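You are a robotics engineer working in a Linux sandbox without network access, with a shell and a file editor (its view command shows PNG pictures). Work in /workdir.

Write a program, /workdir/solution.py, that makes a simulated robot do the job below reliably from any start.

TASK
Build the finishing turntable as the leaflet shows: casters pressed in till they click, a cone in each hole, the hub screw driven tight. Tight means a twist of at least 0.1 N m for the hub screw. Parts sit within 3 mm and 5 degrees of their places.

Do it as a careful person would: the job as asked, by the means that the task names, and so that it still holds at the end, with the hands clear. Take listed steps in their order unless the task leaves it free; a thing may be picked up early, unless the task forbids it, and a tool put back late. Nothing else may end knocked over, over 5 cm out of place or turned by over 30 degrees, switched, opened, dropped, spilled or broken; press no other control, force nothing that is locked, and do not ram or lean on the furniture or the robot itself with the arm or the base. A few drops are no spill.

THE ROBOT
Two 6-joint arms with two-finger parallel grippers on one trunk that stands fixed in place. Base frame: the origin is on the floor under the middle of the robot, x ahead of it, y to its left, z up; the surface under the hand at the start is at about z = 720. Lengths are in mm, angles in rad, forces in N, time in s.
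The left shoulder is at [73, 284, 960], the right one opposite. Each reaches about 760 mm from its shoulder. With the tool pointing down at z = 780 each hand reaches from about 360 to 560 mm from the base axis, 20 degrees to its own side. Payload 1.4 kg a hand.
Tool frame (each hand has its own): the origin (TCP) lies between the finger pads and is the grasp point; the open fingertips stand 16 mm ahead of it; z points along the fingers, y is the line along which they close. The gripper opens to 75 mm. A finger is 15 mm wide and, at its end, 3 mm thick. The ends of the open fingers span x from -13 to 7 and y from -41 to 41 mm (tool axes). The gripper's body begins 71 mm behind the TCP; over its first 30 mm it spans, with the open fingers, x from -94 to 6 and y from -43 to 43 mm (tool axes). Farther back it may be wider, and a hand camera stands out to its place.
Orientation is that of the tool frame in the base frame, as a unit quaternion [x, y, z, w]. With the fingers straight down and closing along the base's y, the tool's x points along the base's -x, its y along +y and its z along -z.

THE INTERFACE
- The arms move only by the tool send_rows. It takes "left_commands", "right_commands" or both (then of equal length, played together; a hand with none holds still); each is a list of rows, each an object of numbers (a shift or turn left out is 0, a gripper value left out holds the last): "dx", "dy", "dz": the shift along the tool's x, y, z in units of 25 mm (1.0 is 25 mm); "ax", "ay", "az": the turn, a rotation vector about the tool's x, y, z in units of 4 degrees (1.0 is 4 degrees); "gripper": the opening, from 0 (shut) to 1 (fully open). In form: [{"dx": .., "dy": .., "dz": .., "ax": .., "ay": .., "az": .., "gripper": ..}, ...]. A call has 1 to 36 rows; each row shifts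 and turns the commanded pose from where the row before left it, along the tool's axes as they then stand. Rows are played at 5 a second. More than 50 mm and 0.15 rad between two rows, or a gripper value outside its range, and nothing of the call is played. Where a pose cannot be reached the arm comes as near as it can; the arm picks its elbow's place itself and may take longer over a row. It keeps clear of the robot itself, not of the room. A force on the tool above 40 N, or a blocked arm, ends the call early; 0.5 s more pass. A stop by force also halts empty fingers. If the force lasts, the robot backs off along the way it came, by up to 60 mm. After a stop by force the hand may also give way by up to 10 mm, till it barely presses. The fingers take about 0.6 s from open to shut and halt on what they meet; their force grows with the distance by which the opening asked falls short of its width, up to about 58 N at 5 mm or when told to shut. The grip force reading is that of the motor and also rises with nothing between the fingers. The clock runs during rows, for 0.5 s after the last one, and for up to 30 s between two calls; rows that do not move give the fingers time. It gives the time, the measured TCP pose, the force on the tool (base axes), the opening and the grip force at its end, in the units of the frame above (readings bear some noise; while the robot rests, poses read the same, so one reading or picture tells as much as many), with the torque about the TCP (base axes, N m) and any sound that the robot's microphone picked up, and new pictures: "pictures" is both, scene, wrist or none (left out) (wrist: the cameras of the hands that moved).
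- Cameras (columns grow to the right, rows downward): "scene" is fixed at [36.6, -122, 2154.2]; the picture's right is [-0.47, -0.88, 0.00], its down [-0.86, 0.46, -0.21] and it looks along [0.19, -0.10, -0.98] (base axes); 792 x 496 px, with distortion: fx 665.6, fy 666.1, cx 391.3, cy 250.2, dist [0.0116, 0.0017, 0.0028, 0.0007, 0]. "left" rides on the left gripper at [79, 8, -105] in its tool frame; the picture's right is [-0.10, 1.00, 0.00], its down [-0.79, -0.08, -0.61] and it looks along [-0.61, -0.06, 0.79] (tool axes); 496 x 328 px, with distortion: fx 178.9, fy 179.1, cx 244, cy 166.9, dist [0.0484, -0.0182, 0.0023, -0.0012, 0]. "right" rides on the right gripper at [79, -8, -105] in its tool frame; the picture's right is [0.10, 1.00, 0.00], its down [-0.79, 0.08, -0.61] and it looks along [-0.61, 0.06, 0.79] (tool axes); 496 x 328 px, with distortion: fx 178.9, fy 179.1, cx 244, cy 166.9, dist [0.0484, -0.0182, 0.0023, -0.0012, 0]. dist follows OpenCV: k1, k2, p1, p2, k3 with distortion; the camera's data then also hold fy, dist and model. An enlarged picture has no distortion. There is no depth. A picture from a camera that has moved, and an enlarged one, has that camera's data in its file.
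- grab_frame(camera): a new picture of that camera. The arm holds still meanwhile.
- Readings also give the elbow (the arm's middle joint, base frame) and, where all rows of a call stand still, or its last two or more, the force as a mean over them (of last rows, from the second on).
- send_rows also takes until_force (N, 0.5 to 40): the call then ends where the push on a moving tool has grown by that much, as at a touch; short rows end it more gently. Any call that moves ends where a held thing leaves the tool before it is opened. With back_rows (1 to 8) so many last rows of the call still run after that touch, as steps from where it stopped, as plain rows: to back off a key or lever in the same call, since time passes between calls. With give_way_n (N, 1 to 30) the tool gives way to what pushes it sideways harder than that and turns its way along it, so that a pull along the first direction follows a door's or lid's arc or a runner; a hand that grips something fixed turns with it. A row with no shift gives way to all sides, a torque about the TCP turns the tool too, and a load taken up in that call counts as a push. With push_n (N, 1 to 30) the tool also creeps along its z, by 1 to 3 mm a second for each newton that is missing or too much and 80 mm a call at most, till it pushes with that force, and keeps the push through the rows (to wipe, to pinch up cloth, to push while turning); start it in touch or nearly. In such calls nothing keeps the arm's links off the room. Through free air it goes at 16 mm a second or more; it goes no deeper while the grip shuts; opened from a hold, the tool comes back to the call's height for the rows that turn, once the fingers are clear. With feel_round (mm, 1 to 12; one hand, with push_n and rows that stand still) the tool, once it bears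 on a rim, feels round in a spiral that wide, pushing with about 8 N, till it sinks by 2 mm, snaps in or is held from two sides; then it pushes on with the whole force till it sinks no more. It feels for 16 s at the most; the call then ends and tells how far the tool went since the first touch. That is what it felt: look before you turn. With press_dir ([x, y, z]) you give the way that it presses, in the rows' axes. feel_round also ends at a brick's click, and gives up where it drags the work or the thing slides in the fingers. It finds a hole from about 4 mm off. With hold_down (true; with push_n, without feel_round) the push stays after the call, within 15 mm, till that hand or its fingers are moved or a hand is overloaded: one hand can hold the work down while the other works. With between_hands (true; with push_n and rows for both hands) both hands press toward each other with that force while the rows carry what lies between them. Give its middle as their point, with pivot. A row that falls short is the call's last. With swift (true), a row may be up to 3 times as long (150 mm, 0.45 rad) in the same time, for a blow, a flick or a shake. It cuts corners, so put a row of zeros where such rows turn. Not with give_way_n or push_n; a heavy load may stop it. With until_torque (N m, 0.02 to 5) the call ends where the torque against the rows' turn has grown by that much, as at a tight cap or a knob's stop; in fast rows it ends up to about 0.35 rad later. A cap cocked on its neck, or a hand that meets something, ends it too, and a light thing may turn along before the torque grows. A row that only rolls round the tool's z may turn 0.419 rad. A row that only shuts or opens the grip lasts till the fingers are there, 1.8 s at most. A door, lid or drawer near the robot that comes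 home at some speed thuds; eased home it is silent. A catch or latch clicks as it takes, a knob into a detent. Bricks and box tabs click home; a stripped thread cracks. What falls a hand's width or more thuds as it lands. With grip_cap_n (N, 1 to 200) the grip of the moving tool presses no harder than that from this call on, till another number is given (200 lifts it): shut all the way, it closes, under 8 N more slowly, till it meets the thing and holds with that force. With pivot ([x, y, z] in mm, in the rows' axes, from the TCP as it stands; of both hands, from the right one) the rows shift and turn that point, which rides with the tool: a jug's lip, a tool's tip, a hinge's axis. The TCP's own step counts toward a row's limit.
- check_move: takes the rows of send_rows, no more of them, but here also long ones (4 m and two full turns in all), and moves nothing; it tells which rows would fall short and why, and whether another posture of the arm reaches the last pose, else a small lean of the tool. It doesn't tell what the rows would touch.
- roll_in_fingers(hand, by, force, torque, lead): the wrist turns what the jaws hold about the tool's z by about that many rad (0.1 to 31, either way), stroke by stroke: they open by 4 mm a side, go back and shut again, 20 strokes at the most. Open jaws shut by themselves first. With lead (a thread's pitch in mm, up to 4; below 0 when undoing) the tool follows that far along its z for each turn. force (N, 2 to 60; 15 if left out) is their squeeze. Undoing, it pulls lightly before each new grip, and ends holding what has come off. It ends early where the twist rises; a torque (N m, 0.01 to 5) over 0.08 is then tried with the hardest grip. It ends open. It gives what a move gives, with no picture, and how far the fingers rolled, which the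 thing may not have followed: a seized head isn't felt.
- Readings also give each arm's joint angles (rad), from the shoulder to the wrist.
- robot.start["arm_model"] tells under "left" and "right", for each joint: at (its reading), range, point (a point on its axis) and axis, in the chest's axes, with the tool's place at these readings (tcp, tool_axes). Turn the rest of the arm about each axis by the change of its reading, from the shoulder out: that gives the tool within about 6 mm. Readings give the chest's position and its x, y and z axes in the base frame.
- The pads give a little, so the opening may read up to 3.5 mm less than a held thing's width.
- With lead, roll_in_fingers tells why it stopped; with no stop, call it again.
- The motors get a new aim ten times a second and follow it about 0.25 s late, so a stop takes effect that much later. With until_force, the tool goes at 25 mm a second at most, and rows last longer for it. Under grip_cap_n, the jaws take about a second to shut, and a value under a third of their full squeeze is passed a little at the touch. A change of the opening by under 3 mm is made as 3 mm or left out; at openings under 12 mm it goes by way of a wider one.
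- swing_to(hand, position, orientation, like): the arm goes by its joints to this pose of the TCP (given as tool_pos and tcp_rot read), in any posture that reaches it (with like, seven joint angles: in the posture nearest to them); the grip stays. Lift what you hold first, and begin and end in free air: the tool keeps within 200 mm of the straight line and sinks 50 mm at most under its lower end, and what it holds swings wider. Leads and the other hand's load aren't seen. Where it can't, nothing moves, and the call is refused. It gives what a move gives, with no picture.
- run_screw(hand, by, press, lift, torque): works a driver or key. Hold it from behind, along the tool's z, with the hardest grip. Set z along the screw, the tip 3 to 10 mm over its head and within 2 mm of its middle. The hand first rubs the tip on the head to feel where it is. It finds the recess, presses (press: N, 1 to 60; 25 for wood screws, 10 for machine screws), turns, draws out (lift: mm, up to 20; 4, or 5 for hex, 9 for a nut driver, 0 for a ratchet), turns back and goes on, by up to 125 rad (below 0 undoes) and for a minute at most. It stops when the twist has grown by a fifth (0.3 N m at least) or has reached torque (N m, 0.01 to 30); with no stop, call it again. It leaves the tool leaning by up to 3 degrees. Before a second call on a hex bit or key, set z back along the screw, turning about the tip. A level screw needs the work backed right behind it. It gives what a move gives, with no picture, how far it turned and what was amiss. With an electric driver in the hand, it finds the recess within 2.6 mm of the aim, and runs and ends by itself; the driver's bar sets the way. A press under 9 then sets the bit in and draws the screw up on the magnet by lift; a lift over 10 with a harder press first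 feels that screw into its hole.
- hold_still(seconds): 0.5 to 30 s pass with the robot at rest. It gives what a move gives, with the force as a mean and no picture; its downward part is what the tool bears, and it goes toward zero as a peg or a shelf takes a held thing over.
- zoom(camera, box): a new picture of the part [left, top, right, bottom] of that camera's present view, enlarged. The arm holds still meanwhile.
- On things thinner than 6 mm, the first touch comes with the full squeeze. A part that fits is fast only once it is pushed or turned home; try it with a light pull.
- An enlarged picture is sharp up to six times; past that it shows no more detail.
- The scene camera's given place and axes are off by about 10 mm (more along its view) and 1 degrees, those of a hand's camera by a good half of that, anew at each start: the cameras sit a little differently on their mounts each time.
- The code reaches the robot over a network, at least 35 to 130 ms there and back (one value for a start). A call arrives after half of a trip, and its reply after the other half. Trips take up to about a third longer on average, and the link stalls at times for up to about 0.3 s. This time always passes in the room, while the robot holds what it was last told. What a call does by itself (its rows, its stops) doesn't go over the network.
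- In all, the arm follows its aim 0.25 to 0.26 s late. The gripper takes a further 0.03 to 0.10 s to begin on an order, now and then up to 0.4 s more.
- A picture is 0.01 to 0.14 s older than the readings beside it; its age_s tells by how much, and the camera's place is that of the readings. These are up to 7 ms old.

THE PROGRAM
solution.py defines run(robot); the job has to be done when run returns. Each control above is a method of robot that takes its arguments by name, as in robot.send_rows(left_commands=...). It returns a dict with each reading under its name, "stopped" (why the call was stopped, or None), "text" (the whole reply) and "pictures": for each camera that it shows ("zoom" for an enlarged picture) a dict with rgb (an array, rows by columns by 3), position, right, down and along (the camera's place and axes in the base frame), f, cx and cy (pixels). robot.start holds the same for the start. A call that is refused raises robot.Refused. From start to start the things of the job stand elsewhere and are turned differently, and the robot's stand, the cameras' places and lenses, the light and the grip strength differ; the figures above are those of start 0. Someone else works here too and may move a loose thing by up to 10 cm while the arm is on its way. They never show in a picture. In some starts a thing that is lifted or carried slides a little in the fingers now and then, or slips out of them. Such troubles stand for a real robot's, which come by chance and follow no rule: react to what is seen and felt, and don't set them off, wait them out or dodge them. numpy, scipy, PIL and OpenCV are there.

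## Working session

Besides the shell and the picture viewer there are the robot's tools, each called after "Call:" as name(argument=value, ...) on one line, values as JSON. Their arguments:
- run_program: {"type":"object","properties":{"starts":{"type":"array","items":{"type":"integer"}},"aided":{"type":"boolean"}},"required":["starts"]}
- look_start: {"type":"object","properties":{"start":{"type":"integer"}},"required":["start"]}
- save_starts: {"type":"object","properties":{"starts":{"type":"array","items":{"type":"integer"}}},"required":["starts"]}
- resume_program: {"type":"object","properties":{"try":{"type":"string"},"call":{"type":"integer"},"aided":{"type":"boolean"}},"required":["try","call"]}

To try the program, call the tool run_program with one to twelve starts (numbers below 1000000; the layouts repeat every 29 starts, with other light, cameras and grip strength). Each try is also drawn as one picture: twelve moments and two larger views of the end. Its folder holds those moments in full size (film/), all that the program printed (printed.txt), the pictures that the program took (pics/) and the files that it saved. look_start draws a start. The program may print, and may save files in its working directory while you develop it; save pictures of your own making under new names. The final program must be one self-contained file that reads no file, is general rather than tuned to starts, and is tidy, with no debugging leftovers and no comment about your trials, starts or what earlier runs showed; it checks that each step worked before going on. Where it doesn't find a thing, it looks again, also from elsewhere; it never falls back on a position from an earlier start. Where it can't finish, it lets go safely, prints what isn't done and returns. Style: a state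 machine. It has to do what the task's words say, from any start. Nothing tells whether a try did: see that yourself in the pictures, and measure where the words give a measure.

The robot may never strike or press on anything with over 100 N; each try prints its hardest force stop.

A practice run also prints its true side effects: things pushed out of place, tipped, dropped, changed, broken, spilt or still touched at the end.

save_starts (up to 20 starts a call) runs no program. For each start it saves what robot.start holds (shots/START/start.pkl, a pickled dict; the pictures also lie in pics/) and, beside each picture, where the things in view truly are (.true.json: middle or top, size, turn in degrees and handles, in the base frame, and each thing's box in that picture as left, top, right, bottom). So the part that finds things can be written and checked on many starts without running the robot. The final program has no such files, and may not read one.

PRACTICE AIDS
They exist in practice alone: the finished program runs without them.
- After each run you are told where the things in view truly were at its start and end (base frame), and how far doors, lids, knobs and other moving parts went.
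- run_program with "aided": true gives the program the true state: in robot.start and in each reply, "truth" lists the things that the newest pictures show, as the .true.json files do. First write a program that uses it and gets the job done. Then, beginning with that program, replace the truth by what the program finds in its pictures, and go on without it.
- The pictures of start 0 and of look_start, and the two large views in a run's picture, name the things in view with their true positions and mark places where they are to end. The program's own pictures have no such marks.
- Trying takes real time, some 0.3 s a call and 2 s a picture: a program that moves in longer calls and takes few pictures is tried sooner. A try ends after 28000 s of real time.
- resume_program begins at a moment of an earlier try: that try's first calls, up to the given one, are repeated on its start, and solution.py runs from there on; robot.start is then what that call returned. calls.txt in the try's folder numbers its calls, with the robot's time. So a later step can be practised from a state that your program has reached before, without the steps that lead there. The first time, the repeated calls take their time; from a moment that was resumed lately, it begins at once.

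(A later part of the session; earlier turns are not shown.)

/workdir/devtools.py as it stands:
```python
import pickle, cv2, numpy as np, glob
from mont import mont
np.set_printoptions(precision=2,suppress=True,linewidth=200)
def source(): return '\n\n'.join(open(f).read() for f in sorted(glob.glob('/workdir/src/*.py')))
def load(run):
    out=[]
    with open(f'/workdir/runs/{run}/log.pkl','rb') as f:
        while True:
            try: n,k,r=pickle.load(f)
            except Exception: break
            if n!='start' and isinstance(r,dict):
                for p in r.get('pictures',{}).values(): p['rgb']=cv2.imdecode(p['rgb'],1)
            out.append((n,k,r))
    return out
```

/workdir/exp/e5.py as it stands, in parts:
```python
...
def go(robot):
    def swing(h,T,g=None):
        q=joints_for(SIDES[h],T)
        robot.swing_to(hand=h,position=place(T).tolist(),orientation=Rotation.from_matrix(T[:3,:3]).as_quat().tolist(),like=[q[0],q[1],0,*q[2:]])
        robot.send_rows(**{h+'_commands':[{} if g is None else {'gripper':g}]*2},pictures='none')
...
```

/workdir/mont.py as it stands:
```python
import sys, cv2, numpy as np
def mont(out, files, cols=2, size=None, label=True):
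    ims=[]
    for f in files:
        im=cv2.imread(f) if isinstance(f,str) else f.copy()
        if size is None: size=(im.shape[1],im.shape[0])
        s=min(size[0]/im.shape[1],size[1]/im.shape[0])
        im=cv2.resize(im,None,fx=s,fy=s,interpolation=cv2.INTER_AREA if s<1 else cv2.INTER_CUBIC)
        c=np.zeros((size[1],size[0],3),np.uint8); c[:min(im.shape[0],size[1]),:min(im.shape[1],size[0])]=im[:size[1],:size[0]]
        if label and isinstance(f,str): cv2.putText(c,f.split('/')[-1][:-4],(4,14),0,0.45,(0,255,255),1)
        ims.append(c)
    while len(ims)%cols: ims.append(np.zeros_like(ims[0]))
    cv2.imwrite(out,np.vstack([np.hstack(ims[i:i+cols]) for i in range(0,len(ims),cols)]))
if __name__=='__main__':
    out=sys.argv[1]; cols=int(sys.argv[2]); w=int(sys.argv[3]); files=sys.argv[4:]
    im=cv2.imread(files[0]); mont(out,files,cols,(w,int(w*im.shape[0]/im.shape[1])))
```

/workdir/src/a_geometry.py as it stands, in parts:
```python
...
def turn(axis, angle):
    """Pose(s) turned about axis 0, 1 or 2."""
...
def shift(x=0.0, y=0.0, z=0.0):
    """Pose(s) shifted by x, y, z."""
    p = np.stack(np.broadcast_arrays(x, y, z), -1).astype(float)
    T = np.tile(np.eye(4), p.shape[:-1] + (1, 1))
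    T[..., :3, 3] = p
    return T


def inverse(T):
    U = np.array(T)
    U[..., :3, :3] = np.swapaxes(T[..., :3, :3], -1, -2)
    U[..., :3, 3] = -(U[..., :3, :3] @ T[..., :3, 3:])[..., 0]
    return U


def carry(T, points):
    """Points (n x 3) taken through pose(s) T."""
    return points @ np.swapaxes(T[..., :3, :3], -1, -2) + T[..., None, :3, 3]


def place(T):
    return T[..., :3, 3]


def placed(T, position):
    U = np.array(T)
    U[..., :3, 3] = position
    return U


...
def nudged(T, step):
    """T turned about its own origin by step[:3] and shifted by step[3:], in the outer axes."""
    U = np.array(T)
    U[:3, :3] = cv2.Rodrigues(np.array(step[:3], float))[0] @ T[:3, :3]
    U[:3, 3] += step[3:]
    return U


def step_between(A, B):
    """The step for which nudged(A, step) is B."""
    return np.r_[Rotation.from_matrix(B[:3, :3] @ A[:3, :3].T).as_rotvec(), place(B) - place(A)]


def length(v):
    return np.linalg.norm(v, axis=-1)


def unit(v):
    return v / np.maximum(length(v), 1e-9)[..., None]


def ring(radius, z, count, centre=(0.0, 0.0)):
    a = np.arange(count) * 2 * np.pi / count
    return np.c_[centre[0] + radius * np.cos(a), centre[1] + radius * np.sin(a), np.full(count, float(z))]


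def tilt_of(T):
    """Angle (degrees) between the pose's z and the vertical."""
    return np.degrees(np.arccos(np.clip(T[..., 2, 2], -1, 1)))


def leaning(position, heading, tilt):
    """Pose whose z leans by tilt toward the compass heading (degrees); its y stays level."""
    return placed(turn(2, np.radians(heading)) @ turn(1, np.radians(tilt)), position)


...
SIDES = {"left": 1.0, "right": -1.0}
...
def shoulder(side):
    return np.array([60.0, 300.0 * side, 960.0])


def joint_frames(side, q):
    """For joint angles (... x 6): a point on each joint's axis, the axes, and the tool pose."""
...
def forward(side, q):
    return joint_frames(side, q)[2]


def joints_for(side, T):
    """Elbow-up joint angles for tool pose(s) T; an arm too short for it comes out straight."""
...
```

View /workdir/view/a.png

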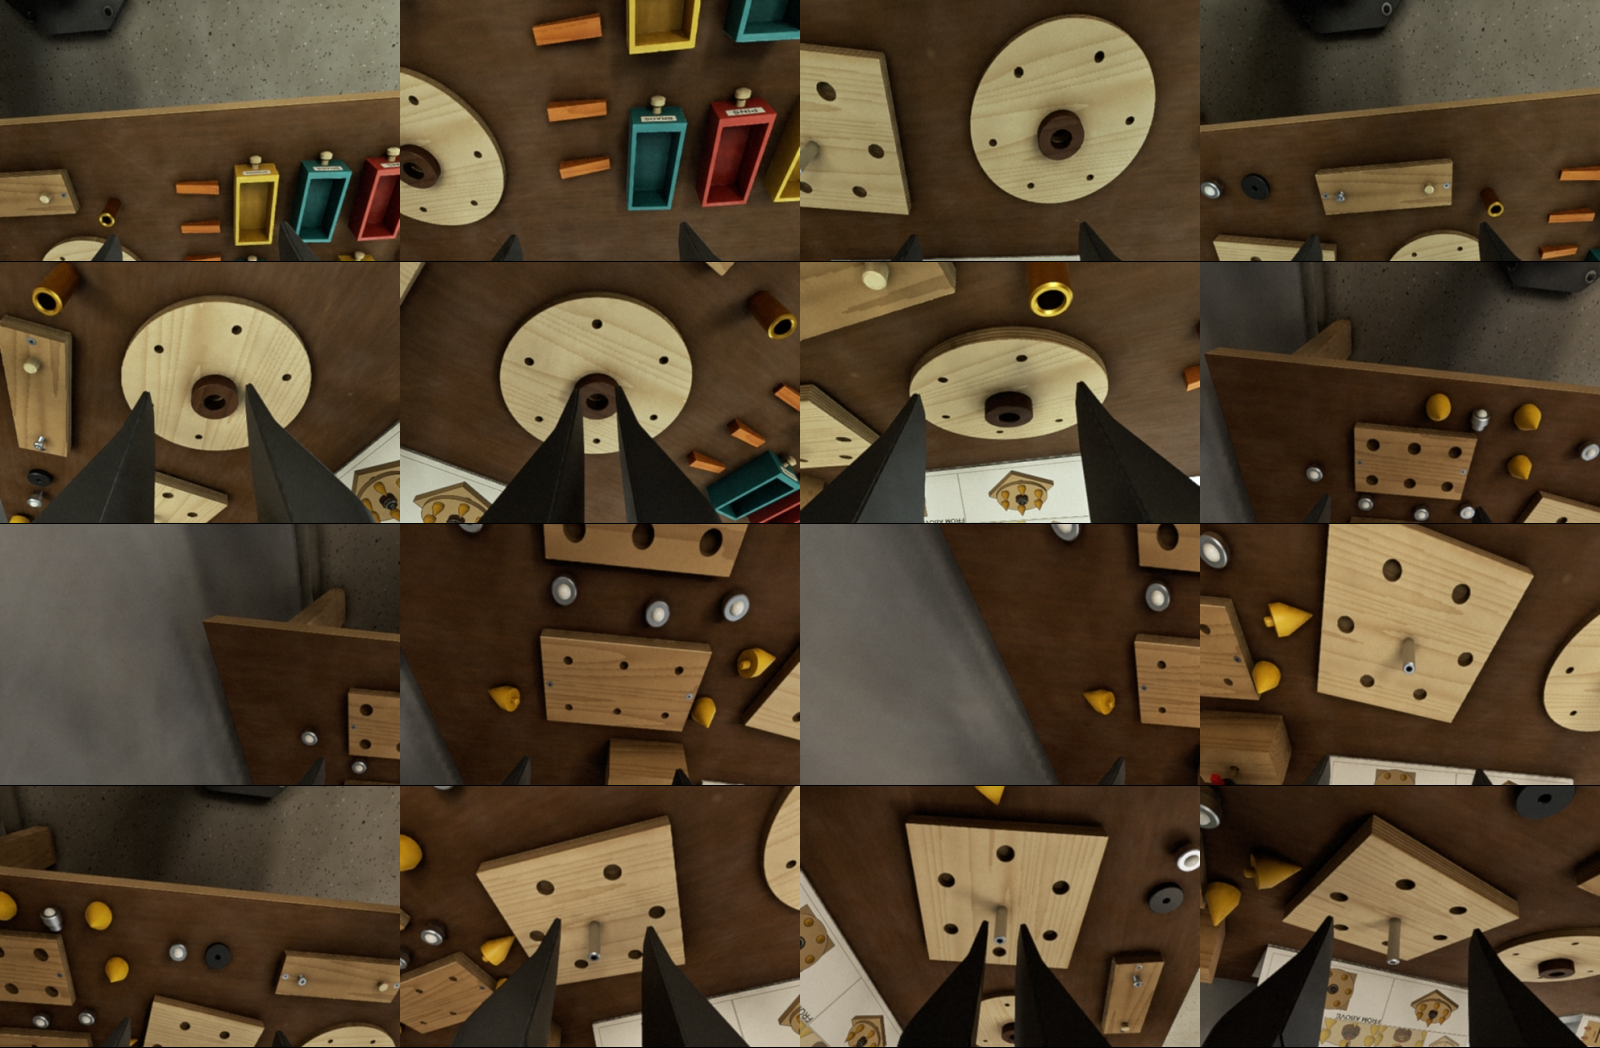

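```bash
cd /workdir; cat > src/c_view.py <<'E'
# ---------------------------------------------------------------- pictures and edge fitting

def picture_pose(picture):
    axes = np.array([picture["right"], picture["down"], picture["along"]], float).T
    T = placed(np.eye(4), picture["position"])
    T[:3, :3] = Rotation.from_matrix(axes).as_matrix()
    return T


def sample(image, uv):
    """Bilinear samples of an image at pixel positions (... x 2)."""
    flat = np.asarray(uv, np.float32).reshape(-1, 2)
    count = len(flat)
    grid = np.zeros((-(-max(count, 1) // 1024) * 1024, 2), np.float32)
    grid[:count] = flat
    out = cv2.remap(image, grid.reshape(-1, 1024, 2), None, cv2.INTER_LINEAR, borderMode=cv2.BORDER_REPLICATE)
    return out.reshape((-1,) + image.shape[2:])[:count].reshape(np.shape(uv)[:-1] + image.shape[2:])


class View:
    """One undistorted picture of a hand camera, with the arm's state when it was taken."""

    def __init__(self, picture, hand, q, play, opening):
        self.rgb = np.ascontiguousarray(picture["rgb"], np.uint8)
        self.focal, self.centre = float(picture["f"]), np.array([picture["cx"], picture["cy"]], float)
        self.size = np.array(self.rgb.shape[1::-1])
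        self.hand, self.q, self.play, self.opening = hand, q, play, opening
        self.smooth = cv2.GaussianBlur(self.rgb.astype(np.float32), (0, 0), 0.7)
        self.clear = np.ones(self.rgb.shape[:2], np.uint8)
        self.pose = self.tool = None

    @property
    def eye(self):
        return place(self.pose)

    def project(self, points):
        local = (points - self.eye) @ self.pose[:3, :3]
        return local[..., :2] / np.maximum(local[..., 2:], 1.0) * self.focal + self.centre

    def scale(self, point):
        """Pixels per mm at a point."""
        return self.focal / np.maximum((point - self.eye) @ self.pose[:3, 2], 1.0)

    def rays(self, uv):
        flat = (np.asarray(uv, float) - self.centre) / self.focal
        return unit(np.concatenate([flat, np.ones_like(flat[..., :1])], -1) @ self.pose[:3, :3].T)

    def at_height(self, uv, z):
        rays = self.rays(uv)
        return self.eye + rays * (z - self.eye[2]) / np.minimum(rays[..., 2:], -0.02)

    def open_at(self, uv, border=2):
        """Which pixel positions lie in the picture and are not hidden by the robot."""
        inside = ((uv > border) & (uv < self.size - 1 - border)).all(-1)
        column, row = np.moveaxis(np.clip(uv, 0, self.size - 1).astype(int), -1, 0)
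        return inside & (self.clear[row, column] > 0)

    def paint(self, mask, hulls, value=1):
        """Fill the outlines of convex point sets into a mask."""
        for points in hulls:
            uv = np.clip(self.project(points), -5000, 5000)
            cv2.fillConvexPoly(mask, cv2.convexHull(np.round(uv * 8).astype(np.int32)), value, shift=3)
        return mask

    def blank(self):
        return np.zeros(self.rgb.shape[:2], np.uint8)


class Edges:
    """Points on a shape's visible edges: place, tangent, outward direction, and whether
    the outside is brighter (+1), darker (-1) or either (0)."""

    def __init__(self, points, tangents, outward, contrast=0.0):
        self.points, self.tangents, self.outward = points, tangents, outward
        self.contrast = np.broadcast_to(np.asarray(contrast, float), len(points))

    def __getitem__(self, keep):
        return Edges(self.points[keep], self.tangents[keep], self.outward[keep], self.contrast[keep])

    @staticmethod
    def join(parts):
        fields = ("points", "tangents", "outward", "contrast")
        return Edges(*(np.concatenate([getattr(part, name) for part in parts]) for name in fields))

    @staticmethod
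    def circle(radius, z, count, centre=(0.0, 0.0), contrast=0.0):
        outward = ring(1.0, 0.0, count)
        return Edges(ring(radius, z, count, centre), outward[:, [1, 0, 2]] * [-1, 1, 0], outward, contrast)

    @staticmethod
    def line(a, b, outward, count, contrast=0.0):
        a, b = np.array(a, float), np.array(b, float)
        points = a + (b - a) * ((np.arange(count) + 0.5) / count)[:, None]
        return Edges(points, np.tile(unit(b - a), (count, 1)), np.tile(np.array(outward, float), (count, 1)), contrast)

    def seen(self, view, T):
        """World points, their pixels and their outward normals in the picture."""
        world = carry(T, self.points)
        R = np.swapaxes(T[..., :3, :3], -1, -2)
        uv = view.project(world)
        along = unit(view.project(world + 0.1 * self.tangents @ R) - uv)
        normal = along[..., ::-1] * [1, -1]
        side = ((view.project(world + 0.1 * self.outward @ R) - uv) * normal).sum(-1)
        return world, uv, normal * np.where(side < 0, -1, 1)[..., None]


def edge_strength(inner, outer, contrast):
    """How much two neighbouring colours differ, relative to their brightness."""
    change = (outer - inner) / (outer + inner + 30.0)
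    grey = change.mean(-1)
    tint = length(change - grey[..., None])
    return np.where(grey * contrast < 0, 0.15, 1.0) * np.sqrt(grey ** 2 + 1.5 * tint ** 2)


def find_edges(view, uv, normal, contrast, reach):
    """Search along the normals; gives the offset (px) and strength of the likeliest edge."""
    steps = np.arange(-np.ceil(reach) - 1.5, np.ceil(reach) + 1.6, 0.5)
    colours = sample(view.smooth, uv[:, None] + normal[:, None] * steps[:, None])
    strength = edge_strength(colours[:, :-4], colours[:, 4:], contrast[:, None])
    slope = length(colours[:, 4:] - colours[:, :-4])
    offsets = steps[2:-2]
    peak = (slope[:, 1:-1] >= slope[:, :-2]) & (slope[:, 1:-1] >= slope[:, 2:])
    merit = peak * np.tanh(strength[:, 1:-1] / 0.15) * np.exp(-0.5 * (offsets[1:-1] / (0.7 * reach)) ** 2)
    best, rows = merit.argmax(1) + 1, np.arange(len(uv))
    before, at, after = slope[rows, best - 1], slope[rows, best], slope[rows, best + 1]
    fraction = np.clip(0.5 * (before - after) / np.minimum(before - 2 * at + after, -1e-6), -1, 1)
    return offsets[best] + 0.5 * fraction, strength[rows, best] * (merit.max(1) > 0)


class Fit:
    """A fitted pose, the information (6 x 6) that the pictures gave, and the share of the
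    shape's edge points that were in sight and that met an edge."""

    def __init__(self, pose, information, in_sight, support):
        self.pose, self.information, self.in_sight, self.support = pose, information, in_sight, support


def spread_matrix(degrees, mm, axes=None):
    """Inverse covariance of a pose step with the given spreads, along the given axes."""
    weights = np.diag(1 / np.r_[np.radians(np.broadcast_to(degrees, 3)), np.broadcast_to(mm, 3)] ** 2)
    frame = np.kron(np.eye(2), np.eye(3) if axes is None else axes)
    return frame @ weights @ frame.T


def fit_pose(shape, start, views, prior, reaches=(3.0, 2.0, 1.2, 0.8), anchor=None, masked=True):
    """Fit a shape's edges in the views, searching as far as the reaches (mm) in turn.
    The prior is an inverse covariance about the anchor pose (or the start)."""
    T, anchor = start, start if anchor is None else anchor
    information, in_sight, support = np.zeros((6, 6)), 0.0, 0.0
    for reach_mm in reaches:
        rows, gaps, weights, widths, shares = [], [], [], [], []
        for view in views:
            edges = shape.edges(carry(inverse(T), view.eye[None])[0])
            world, uv, normal = edges.seen(view, T)
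            keep = view.open_at(uv) if masked else ((uv > 2) & (uv < view.size - 3)).all(-1)
            shares.append(keep.mean())
            if keep.sum() < 5:
                continue
            world, uv, normal = world[keep], uv[keep], normal[keep]
            scale = view.scale(world)
            reach = float(np.clip(reach_mm * np.median(scale), 1.5, 30))
            gap, strength = find_edges(view, uv, normal, edges.contrast[keep], reach)
            lateral = np.c_[normal, -(normal * (uv - view.centre)).sum(1) / view.focal]
            push = lateral @ view.pose[:3, :3].T * scale[:, None]
            noise = np.hypot(0.5, 0.15 * scale)
            rows.append(np.c_[np.cross(world - place(T), push), push] / noise[:, None])
            gaps.append(gap / noise)
            weights.append(np.tanh(strength / 0.07) ** 2)
            widths.append(np.maximum(0.35 * reach / noise, 1.0))
        if not rows:
            return Fit(T, np.zeros((6, 6)), 0.0, 0.0)
        J, gap, weight, width = (np.concatenate(v) for v in (rows, gaps, weights, widths))
        step, pull = np.zeros(6), step_between(T, anchor)
        for slack in (2.0, 1.4, 1.0, 1.0):
            trust = 0.3 * weight / (1 + ((gap - J @ step) / (width * slack)) ** 2) ** 2
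            information = J.T @ (J * trust[:, None])
            step = np.linalg.solve(information + prior, J.T @ (trust * gap) + prior @ pull)
        T = nudged(T, step)
        in_sight = max(shares)
        support = float(np.mean(weight * np.exp(-0.5 * ((gap - J @ step) / 1.3) ** 2)))
    return Fit(T, information, in_sight, support)
E
cat > src/d_shapes.py <<'E'
# ---------------------------------------------------------------- shapes of the kit and the hand

TABLE = 720.0


class Plate:
    """A flat wooden part with a pattern of holes; its origin is the middle of its underside."""

    def __init__(self, name, half, thickness, holes, hole_radius):
        self.name, self.half, self.thickness = name, half, thickness
        self.holes, self.hole_radius = np.array(holes, float).reshape(-1, 2), hole_radius
        self.filled = set()
        self.extras = []
        if len(half) == 1:
            self.rim = ring(half[0], thickness, 40)
            self.outline = Edges.circle(half[0], thickness, 90, contrast=-1)
        else:
            self.rim = np.array([[a * half[0], b * half[1], thickness] for a, b in ((1, 1), (-1, 1), (-1, -1), (1, -1))])
            self.outline = Edges.join([Edges.line(a, b, unit((a + b) * [1, 1, 0]), 20, -1)
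                                       for a, b in zip(self.rim, np.roll(self.rim, -1, 0))])
        self.hole_edges = [Edges.circle(hole_radius, thickness, 16, hole, 1) for hole in self.holes]

    def hole(self, index):
        return np.r_[self.holes[index], self.thickness]

    def edges(self, eye):
        empty = [edges for index, edges in enumerate(self.hole_edges) if index not in self.filled]
        return Edges.join([self.outline] + empty + self.extras)

    def hulls(self, T):
        return [carry(T, np.r_[self.rim, self.rim * [1, 1, 0]])]
E
cat > src/e_calibration.py <<'E'
# ---------------------------------------------------------------- calibration of the arms

def gravity_torques(points, axes, tool):
    """Torque (N m) of the links' weight about each joint."""
    hand = points[..., 4, :] + 70 * tool[..., :3, 2]
    middles = [(points[..., k, :] + points[..., k + 1, :]) / 2 for k in (1, 2, 3)] + [points[..., 4, :], hand]
    torques = np.zeros(points.shape[:-1])
    for last, (middle, mass) in enumerate(zip(middles, (1.47, 0.98, 0.47, 0.4, 0.6)), 2):
        moment = np.cross(middle[..., None, :] - points[..., :last, :], [0, 0, -9.81e-3 * mass])
        torques[..., :last] += (moment * axes[..., :last, :]).sum(-1)
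    return torques


class Calibration:
    """Where the hands and their cameras truly are, learnt from pictures of the wooden plates.

    Per arm: joint offsets, sag under gravity, gear play, the stand's tilt and shift, and the
    camera's turn and shift on its mount. Each resting place of a plate is solved for as well."""

    MEAN = np.r_[np.zeros(6), 0, .0007, .001, .01, .015, 0, -.003, -.002, -.0005, -.001, -.001, -.001,
                 0, -.01, 0, np.zeros(9)]
    SPREAD = np.r_[.012, .012, .012, .06, .03, .05, 1e-6, .001, .002, .007, .012, 1e-6, np.full(6, .0008),
                   .007, .006, 1e-6, 12, 6, 8, np.full(3, .006), np.full(3, 5.0)]
    SIZE = len(MEAN)
    JOINT_NOISE = 0.0007

    def __init__(self, mounts):
        self.nominal = mounts
        self.values = {hand: self.MEAN.copy() for hand in SIDES}
        self.fingers = {hand: [] for hand in SIDES}
        self.spots, self.rests, self.sightings = [], [], []

    def mount(self, hand):
        return nudged(self.nominal[hand], self.values[hand][24:])

    def tool_in_camera(self, hand):
        T = inverse(self.mount(hand))
        return placed(T, np.median(self.fingers[hand], 0)) if self.fingers[hand] else T

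    def frames(self, hand, q, play):
        value, side = self.values[hand], SIDES[hand]
        torques = gravity_torques(*joint_frames(side, q))
        points, axes, flange = joint_frames(side, q + value[:6] + value[6:12] * torques + value[12:18] * play)
        stand = nudged(shift(*shoulder(side)), value[18:24]) @ shift(*-shoulder(side))
        return carry(stand, points), axes @ stand[:3, :3].T, stand @ flange, torques

    def camera(self, hand, q, play):
        return self.frames(hand, q, play)[2] @ self.mount(hand)

    def tool(self, hand, q, play=0.0):
        return self.camera(hand, q, play) @ self.tool_in_camera(hand)

    def joints(self, hand, T, play=0.0):
        """The joint readings at which the tool truly has the pose(s) T."""
        side = SIDES[hand]
        q = joints_for(side, T)
        for _ in range(4):
            q = joints_for(side, T @ inverse(self.tool(hand, q, play)) @ forward(side, q))
        return q

    def locate(self, view):
        view.pose = self.camera(view.hand, view.q, view.play)
        view.tool = view.pose @ self.tool_in_camera(view.hand)

    def new_spot(self, pose, height):
        """Note a plate lying level at the given height; gives the number of that resting place."""
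        self.spots.append(pose)
        self.rests.append(height)
        return len(self.spots) - 1

    def add(self, view, spot, fit):
        frame = np.kron(np.eye(2), view.pose[:3, :3])
        self.sightings.append((view.hand, view.q, view.play, spot, inverse(view.pose) @ fit.pose,
                               frame.T @ fit.information @ frame))

    def _arm_equations(self, hand, start, H, g):
        sightings = [s for s in self.sightings if s[0] == hand]
        if not sightings:
            return
        plays = np.array([s[2] for s in sightings])
        frames = zip(*self.frames(hand, np.array([s[1] for s in sightings]), plays))
        mount = self.mount(hand)
        for (_, _, play, spot, seen, information), (points, axes, flange, torques) in zip(sightings, frames):
            camera = flange @ mount
            implied = camera @ seen

            def turning(about, through):
                return np.c_[about, np.cross(about, place(implied) - through)].T

            def moving(along):
                return np.r_[np.zeros((3, 3)), along]

            joints, R = turning(axes, points), flange[:3, :3]
            J = np.c_[joints, joints * torques, joints * play, turning(np.eye(3), points[0]), moving(np.eye(3)),
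                      turning(R.T, place(camera)), moving(R), -np.eye(6)]
            frame = np.kron(np.eye(2), camera[:3, :3])
            information = frame @ information @ frame.T
            noise = self.JOINT_NOISE ** 2 * joints @ joints.T + np.diag([1e-6] * 3 + [0.04] * 3)
            weight = information @ np.linalg.inv(np.eye(6) + noise @ information)
            gap = step_between(self.spots[spot], implied)
            yield np.r_[start:start + self.SIZE, 2 * self.SIZE + 6 * spot + np.arange(6)], J, weight, gap

    def solve(self, rounds=2, strict=True):
        count = 2 * self.SIZE + 6 * len(self.spots)
        for _ in range(rounds):
            H, g = np.zeros((count, count)), np.zeros(count)

            def add(columns, J, weight, gap):
                H[np.ix_(columns, columns)] += J.T @ weight @ J
                g[columns] -= J.T @ weight @ gap

            for start, hand in zip((0, self.SIZE), SIDES):
                own = start + np.arange(self.SIZE)
                add(own, np.eye(self.SIZE), np.diag(self.SPREAD ** -2), self.values[hand] - self.MEAN)
                if self.fingers[hand]:
                    tcp = carry(self.mount(hand), np.median(self.fingers[hand], 0)[None])[0]
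                    J = np.c_[np.cross(np.eye(3), tcp - place(self.mount(hand))).T, np.eye(3)]
                    add(own[24:], J, np.eye(3) / 0.8 ** 2, tcp)
                for columns, J, weight, gap in self._arm_equations(hand, start, H, g):
                    add(columns, J, weight / (1 + gap @ weight @ gap / 15 * strict), gap)
            for spot, (pose, height) in enumerate(zip(self.spots, self.rests)):
                gap = np.r_[np.cross([0, 0, 1], pose[:3, 2]), 0, 0, pose[2, 3] - height]
                loose = 1.0 if height == TABLE else 5.0
                add(2 * self.SIZE + 6 * spot + np.arange(6), np.eye(6),
                    spread_matrix((0.03 * loose, 0.03 * loose, 90), (300, 300, 0.1 * loose)), gap)
            step = np.linalg.solve(H, g)
            for start, hand in zip((0, self.SIZE), SIDES):
                self.values[hand] += step[start:start + self.SIZE]
            self.spots = [nudged(pose, s) for pose, s in zip(self.spots, step[2 * self.SIZE:].reshape(-1, 6))]
E
cat > src/f_plates.py <<'E'
# ---------------------------------------------------------------- finding the wooden plates

def find_holes(view, height):
    """Dark round spots in wood, as rows of x, y and radius on a level plane."""
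    red = view.smooth[..., 0]
    size = int(np.clip(26 * view.scale(view.at_height(view.size / 2, height)), 25, 121)) | 1
    around = cv2.morphologyEx(red, cv2.MORPH_CLOSE, np.ones((size, size), np.uint8))
    dark = ((red < 0.66 * around) & (around > 50) & (view.clear > 0)).astype(np.uint8)
    holes = []
    for contour in cv2.findContours(dark, cv2.RETR_LIST, cv2.CHAIN_APPROX_NONE)[0]:
        if not 8 <= len(contour) <= 4 * size:
            continue
        rim = view.at_height(contour[:, 0], height)[:, :2]
        middle = (rim.min(0) + rim.max(0)) / 2
        radii = length(rim - middle)
        radius = radii.mean() + 0.5 / view.scale(np.r_[middle, height])
        if 2.5 < radius < 11.5 and radii.std() < 0.22 * radius:
            holes.append(np.r_[middle, radius])
    return np.array(holes).reshape(-1, 3)


def match_holes(plate, holes, least):
    """Ways to lay a plate's hole pattern on found holes: (pattern indices, found holes, heading, middle)."""
    found = holes[abs(holes[:, 2] / plate.hole_radius - 1) < 0.3]
    if not least <= len(found) <= 40:
        return []
    spots, pattern = found[:, 0] + 1j * found[:, 1], plate.holes[:, 0] + 1j * plate.holes[:, 1]
    i, j = np.triu_indices(len(spots), 1)
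    a, b = np.nonzero(~np.eye(len(pattern), dtype=bool))
    factor = (spots[j] - spots[i])[:, None] / (pattern[b] - pattern[a])
    middle = spots[i][:, None] - factor * pattern[a]
    fits = abs(abs(factor) - 1) < 0.14
    factor, middle = factor[fits], middle[fits]
    gaps = abs((middle[:, None] + factor[:, None] * pattern)[..., None] - spots)
    near = gaps.min(2) < 7.0
    matches = []
    for k in np.argsort(-(near * (1 - gaps.min(2) / 30)).sum(1)):
        if near[k].sum() < least or len(matches) == 3:
            break
        if all(abs(middle[k] - other[3]) > 20 for other in matches):
            matches.append((np.nonzero(near[k])[0], found[gaps[k].argmin(1)[near[k]]], np.angle(factor[k]), middle[k]))
    return matches


def find_plate(plate, view, holes, height, spread=(4.0, 15.0)):
    """The best fit of a plate whose underside is at about the given height, or None."""
    best = None
    prior = spread_matrix((spread[0], spread[0], 60), (100, 100, spread[1]))
    for indices, found, heading, middle in match_holes(plate, holes, 4):
        pixels = view.project(np.c_[found[:, :2], np.full(len(found), height + plate.thickness)])
        level = T = leaning([middle.real, middle.imag, height], np.degrees(heading), 0)
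        points = np.array([plate.hole(index) for index in indices])
        for _ in range(4):
            gap = (pixels - view.project(carry(T, points))).ravel()
            J = np.array([(view.project(carry(nudged(T, 1e-4 * e), points)) - pixels).ravel() + gap
                          for e in np.eye(6)]).T / 1e-4
            T = nudged(T, np.linalg.solve(J.T @ J + prior, J.T @ gap + prior @ step_between(T, level)))
        square = len(plate.half) == 2 and plate.half[0] == plate.half[1]
        for angle in (0, 60, 120) if square else (0,):
            start = T @ turn(2, np.radians(angle))
            fit = fit_pose(plate, start, [view], prior, (2.5, 1.5, 1.0), level @ turn(2, np.radians(angle)))
            if fit.in_sight > 0.45 and fit.support > 0.55 and (best is None or fit.support > best.support):
                best = fit
    return best
E
cat > t1.py <<'E'
from devtools import *
exec(source())
def views(run):
    L=load(run); st=L[0][2]; last=st; out=[]
    tool=lambda r,h: placed(np.block([[Rotation.from_quat(r[h+'_tcp_rot']).as_matrix(),np.zeros((3,1))],[np.array([[0,0,0,1]])]]),r[h+'_tool_pos'])
    mounts={h:inverse(tool(st,h))@picture_pose(st['pictures'][h]) for h in SIDES}
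    cmd={}
    for n,k,r in L[1:]:
        if isinstance(r,str): continue
        if n=='swing_to': cmd[k['hand']]=np.delete(k['like'],2)
        if 'time_s' in r: last=r
        if n=='zoom':
            h=k['camera']; p=r['pictures']['zoom']; q=joints_for(SIDES[h],picture_pose(p)@inverse(mounts[h]))
            out.append(View(p,h,q,np.tanh((cmd[h]-q)/0.004),last[h+'_grip_width']))
    return st,mounts,out
if __name__=='__main__':
    st,mounts,V=views('009_start9'); cal=Calibration(mounts)
    base=Plate('base',(86,86),20,ring(64,0,6)[:,:2],8); plat=Plate('platter',(92,),12,ring(70,0,6)[:,:2],4)
    spot={}
    for i,v in enumerate(V):
        cal.locate(v)
        for p in (base,plat):
            f=find_plate(p,v,find_holes(v,TABLE+p.thickness),TABLE)
            if f:
                if p.name not in spot: spot[p.name]=cal.new_spot(f.pose,TABLE)
                k=min(range(6),key=lambda k:length(step_between(cal.spots[spot[p.name]],f.pose@turn(2,k*np.pi/3))[:3])); f.pose=f.pose@turn(2,k*np.pi/3)
                cal.add(v,spot[p.name],f); print(i,p.name,round(f.support,2),round(f.in_sight,2),place(f.pose),tilt_of(f.pose).round(1))
    cal.solve(3,False); cal.solve(2)
    for h,q,pl,s,Z,I in cal.sightings:
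        g=step_between(cal.spots[s],cal.camera(h,q,pl)@Z); print(h,s,np.degrees(g[:3]),g[3:])
    for i in (7,9,12,3):
        v=V[i]; cal.locate(v); print(i,find_holes(v,738).round(1).tolist())
    X,Y=np.meshgrid(np.arange(760,280,-.75),np.arange(-180,-560,-.75),indexing='ij'); ims=[]
    for i in (7,9): ims.append(sample(V[i].rgb,V[i].project(np.dstack([X,Y,0*X+738])))[:,:,::-1])
    ims.append(sample(V[3].rgb,V[3].project(np.dstack([X,Y+420,0*X+738])))[:,:,::-1])
    cv2.imwrite('view/a.png',np.hstack(ims))
E
python3 t1.py
```

```text
1 platter 0.97 0.62 [551.76 174.17 715.62] 2.6
2 base 0.96 0.57 [541.64 -91.6  722.35] 2.4
2 platter 0.95 1.0 [559.84 165.76 727.3 ] 2.3
4 platter 0.78 1.0 [558.64 173.6  721.8 ] 3.0
5 platter 0.9 1.0 [558.09 158.02 727.17] 2.2
6 platter 0.84 1.0 [552.   167.04 727.44] 2.5
11 base 0.96 0.95 [544.12 -95.74 711.91] 1.8
13 base 0.88 1.0 [545.85 -98.23 712.3 ] 2.0
14 base 0.94 1.0 [534.88 -84.73 712.48] 1.5
15 base 0.87 1.0 [544.04 -88.87 707.34] 1.7
left 0 [ 0.01 -0.01 -0.06] [ 0.2  -0.23 -0.19]
left 1 [-0.   -0.01 -0.  ] [-0.01  0.01  0.25]
left 0 [0.02 0.13 0.1 ] [0.05 0.52 0.06]
left 0 [ 0.05 -0.03 -0.02] [-0.07  0.06 -0.07]
left 0 [-0.06  0.02 -0.  ] [-0.11 -0.19  0.09]
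left 0 [-0.01  0.01 -0.03] [-0.15 -0.18 -0.01]
right 1 [0.01 0.15 0.01] [ 0.15 -0.17 -0.07]
right 1 [-0.02  0.01 -0.04] [-0.16  0.14  0.21]
right 1 [ 0.   -0.03  0.03] [-0.1   0.09  0.11]
right 1 [ 0.02 -0.03 -0.01] [ 0.14  0.   -0.2 ]
7 [[482.9, -112.3, 7.4], [439.4, -302.8, 8.8], [439.2, -356.7, 8.7], [439.2, -410.8, 8.8], [385.9, -302.6, 8.9], [385.4, -356.5, 8.7], [385.4, -410.3, 8.8]]
9 [[606.9, -296.7, 4.6], [606.2, -356.2, 4.8], [606.2, -416.2, 4.8], [577.1, -437.6, 3.0], [547.0, -296.2, 4.8], [546.7, -356.4, 5.0], [546.3, -416.3, 4.8], [438.9, -301.9, 8.9], [439.8, -355.9, 8.6], [441.7, -409.8, 7.6]]
12 [[491.8, 190.4, 3.8], [495.7, 121.7, 4.1], [496.7, -50.8, 8.2], [483.3, -114.0, 8.1], [437.8, -301.5, 8.8], [437.2, -355.0, 8.6], [390.0, 148.1, 5.0], [411.2, -284.8, 3.1], [384.5, -301.3, 8.9]]
3 [[493.2, 123.2, 3.9], [489.3, 191.8, 4.0], [494.3, 322.7, 2.5], [427.7, 237.6, 6.9], [388.3, 38.9, 3.5], [212.7, 114.2, 2.8]]
```

View /workdir/view/a.png

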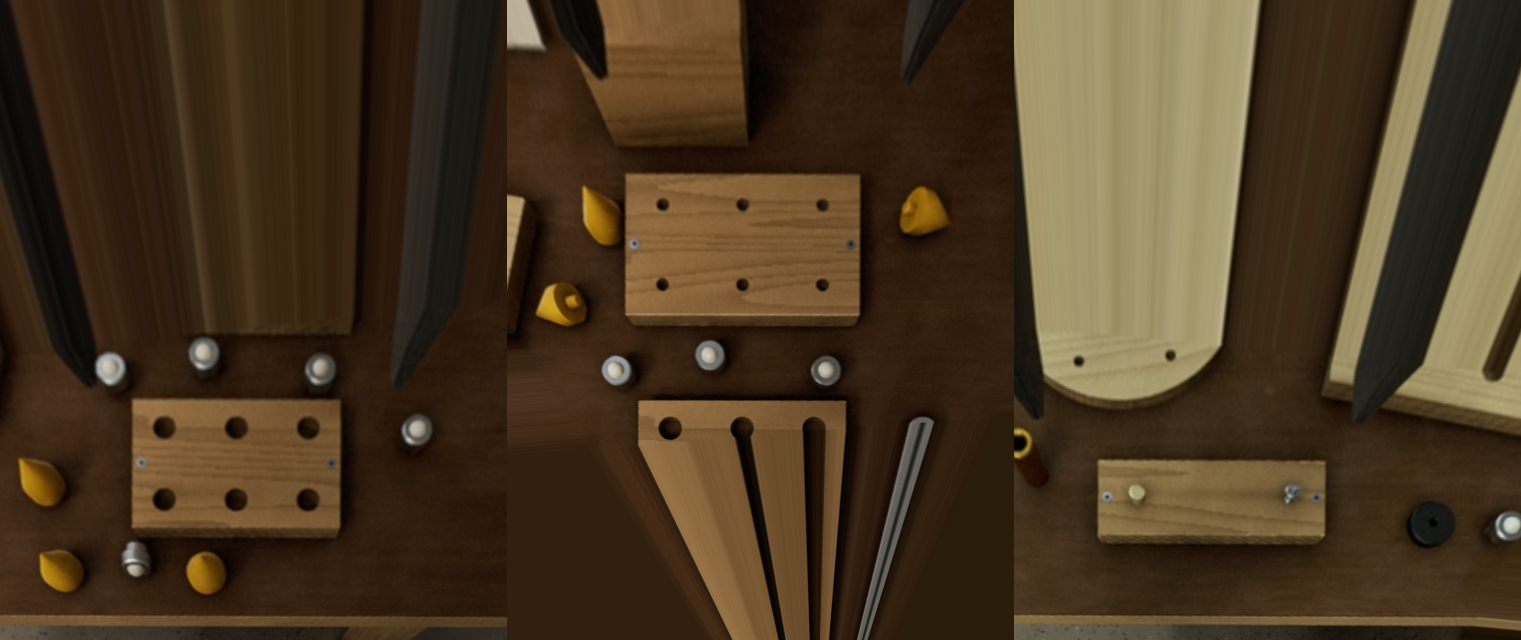

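```bash
cd /workdir && ls -la . src dev exp && wc -l src/*.py
```

```text
.:
total 76
drwxr-xr-x 10 agent agent 4096 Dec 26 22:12 .
drwxr-xr-x 22 root  root  4096 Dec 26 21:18 ..
-rw-r--r--  1 agent agent 3859 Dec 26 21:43 an1.py
-rw-r--r--  1 agent agent 3197 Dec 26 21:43 an2.py
drwxr-xr-x  2 agent agent 4096 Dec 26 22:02 dev
-rw-r--r--  1 agent agent  582 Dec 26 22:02 devtools.py
drwxr-xr-x  2 agent agent 4096 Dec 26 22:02 exp
-rw-r--r--  1 agent agent  513 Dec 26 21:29 kin.py
-rw-r--r--  1 agent agent  979 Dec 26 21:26 mont.py
drwxr-xr-x  2 agent agent 4096 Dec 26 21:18 pics
drwxr-xr-x 25 agent agent 4096 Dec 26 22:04 runs
drwxr-xr-x 31 agent agent 4096 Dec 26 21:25 shots
-rw-r--r--  1 agent agent 7579 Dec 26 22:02 solution.py
drwxr-xr-x  2 agent agent 4096 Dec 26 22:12 src
drwxr-xr-x  3 agent agent 4096 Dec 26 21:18 start0
-rw-r--r--  1 agent agent 2076 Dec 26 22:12 t1.py
drwxr-xr-x  2 agent agent 4096 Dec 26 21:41 view

dev:
total 12
drwxr-xr-x  2 agent agent 4096 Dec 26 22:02 .
drwxr-xr-x 10 agent agent 4096 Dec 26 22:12 ..
-rw-r--r--  1 agent agent  940 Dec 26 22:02 rec.py

exp:
total 32
drwxr-xr-x  2 agent agent 4096 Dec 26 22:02 .
drwxr-xr-x 10 agent agent 4096 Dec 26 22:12 ..
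-rw-r--r--  1 agent agent  784 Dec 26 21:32 e2.py
-rw-r--r--  1 agent agent 1838 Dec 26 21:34 e3.py
-rw-r--r--  1 agent agent 1592 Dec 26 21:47 e4.py
-rw-r--r--  1 agent agent 1616 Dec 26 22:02 e5.py
-rw-r--r--  1 agent agent 4833 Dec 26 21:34 lib0.py

src:
total 44
drwxr-xr-x  2 agent agent 4096 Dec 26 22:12 .
drwxr-xr-x 10 agent agent 4096 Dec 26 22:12 ..
-rw-r--r--  1 agent agent 5023 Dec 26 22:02 a_geometry.py
-rw-r--r--  1 agent agent 8931 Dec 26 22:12 c_view.py
-rw-r--r--  1 agent agent 1446 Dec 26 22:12 d_shapes.py
-rw-r--r--  1 agent agent 6600 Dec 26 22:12 e_calibration.py
-rw-r--r--  1 agent agent 3557 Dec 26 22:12 f_plates.py
  150 src/a_geometry.py
  181 src/c_view.py
   31 src/d_shapes.py
  129 src/e_calibration.py
   64 src/f_plates.py
  555 total
```

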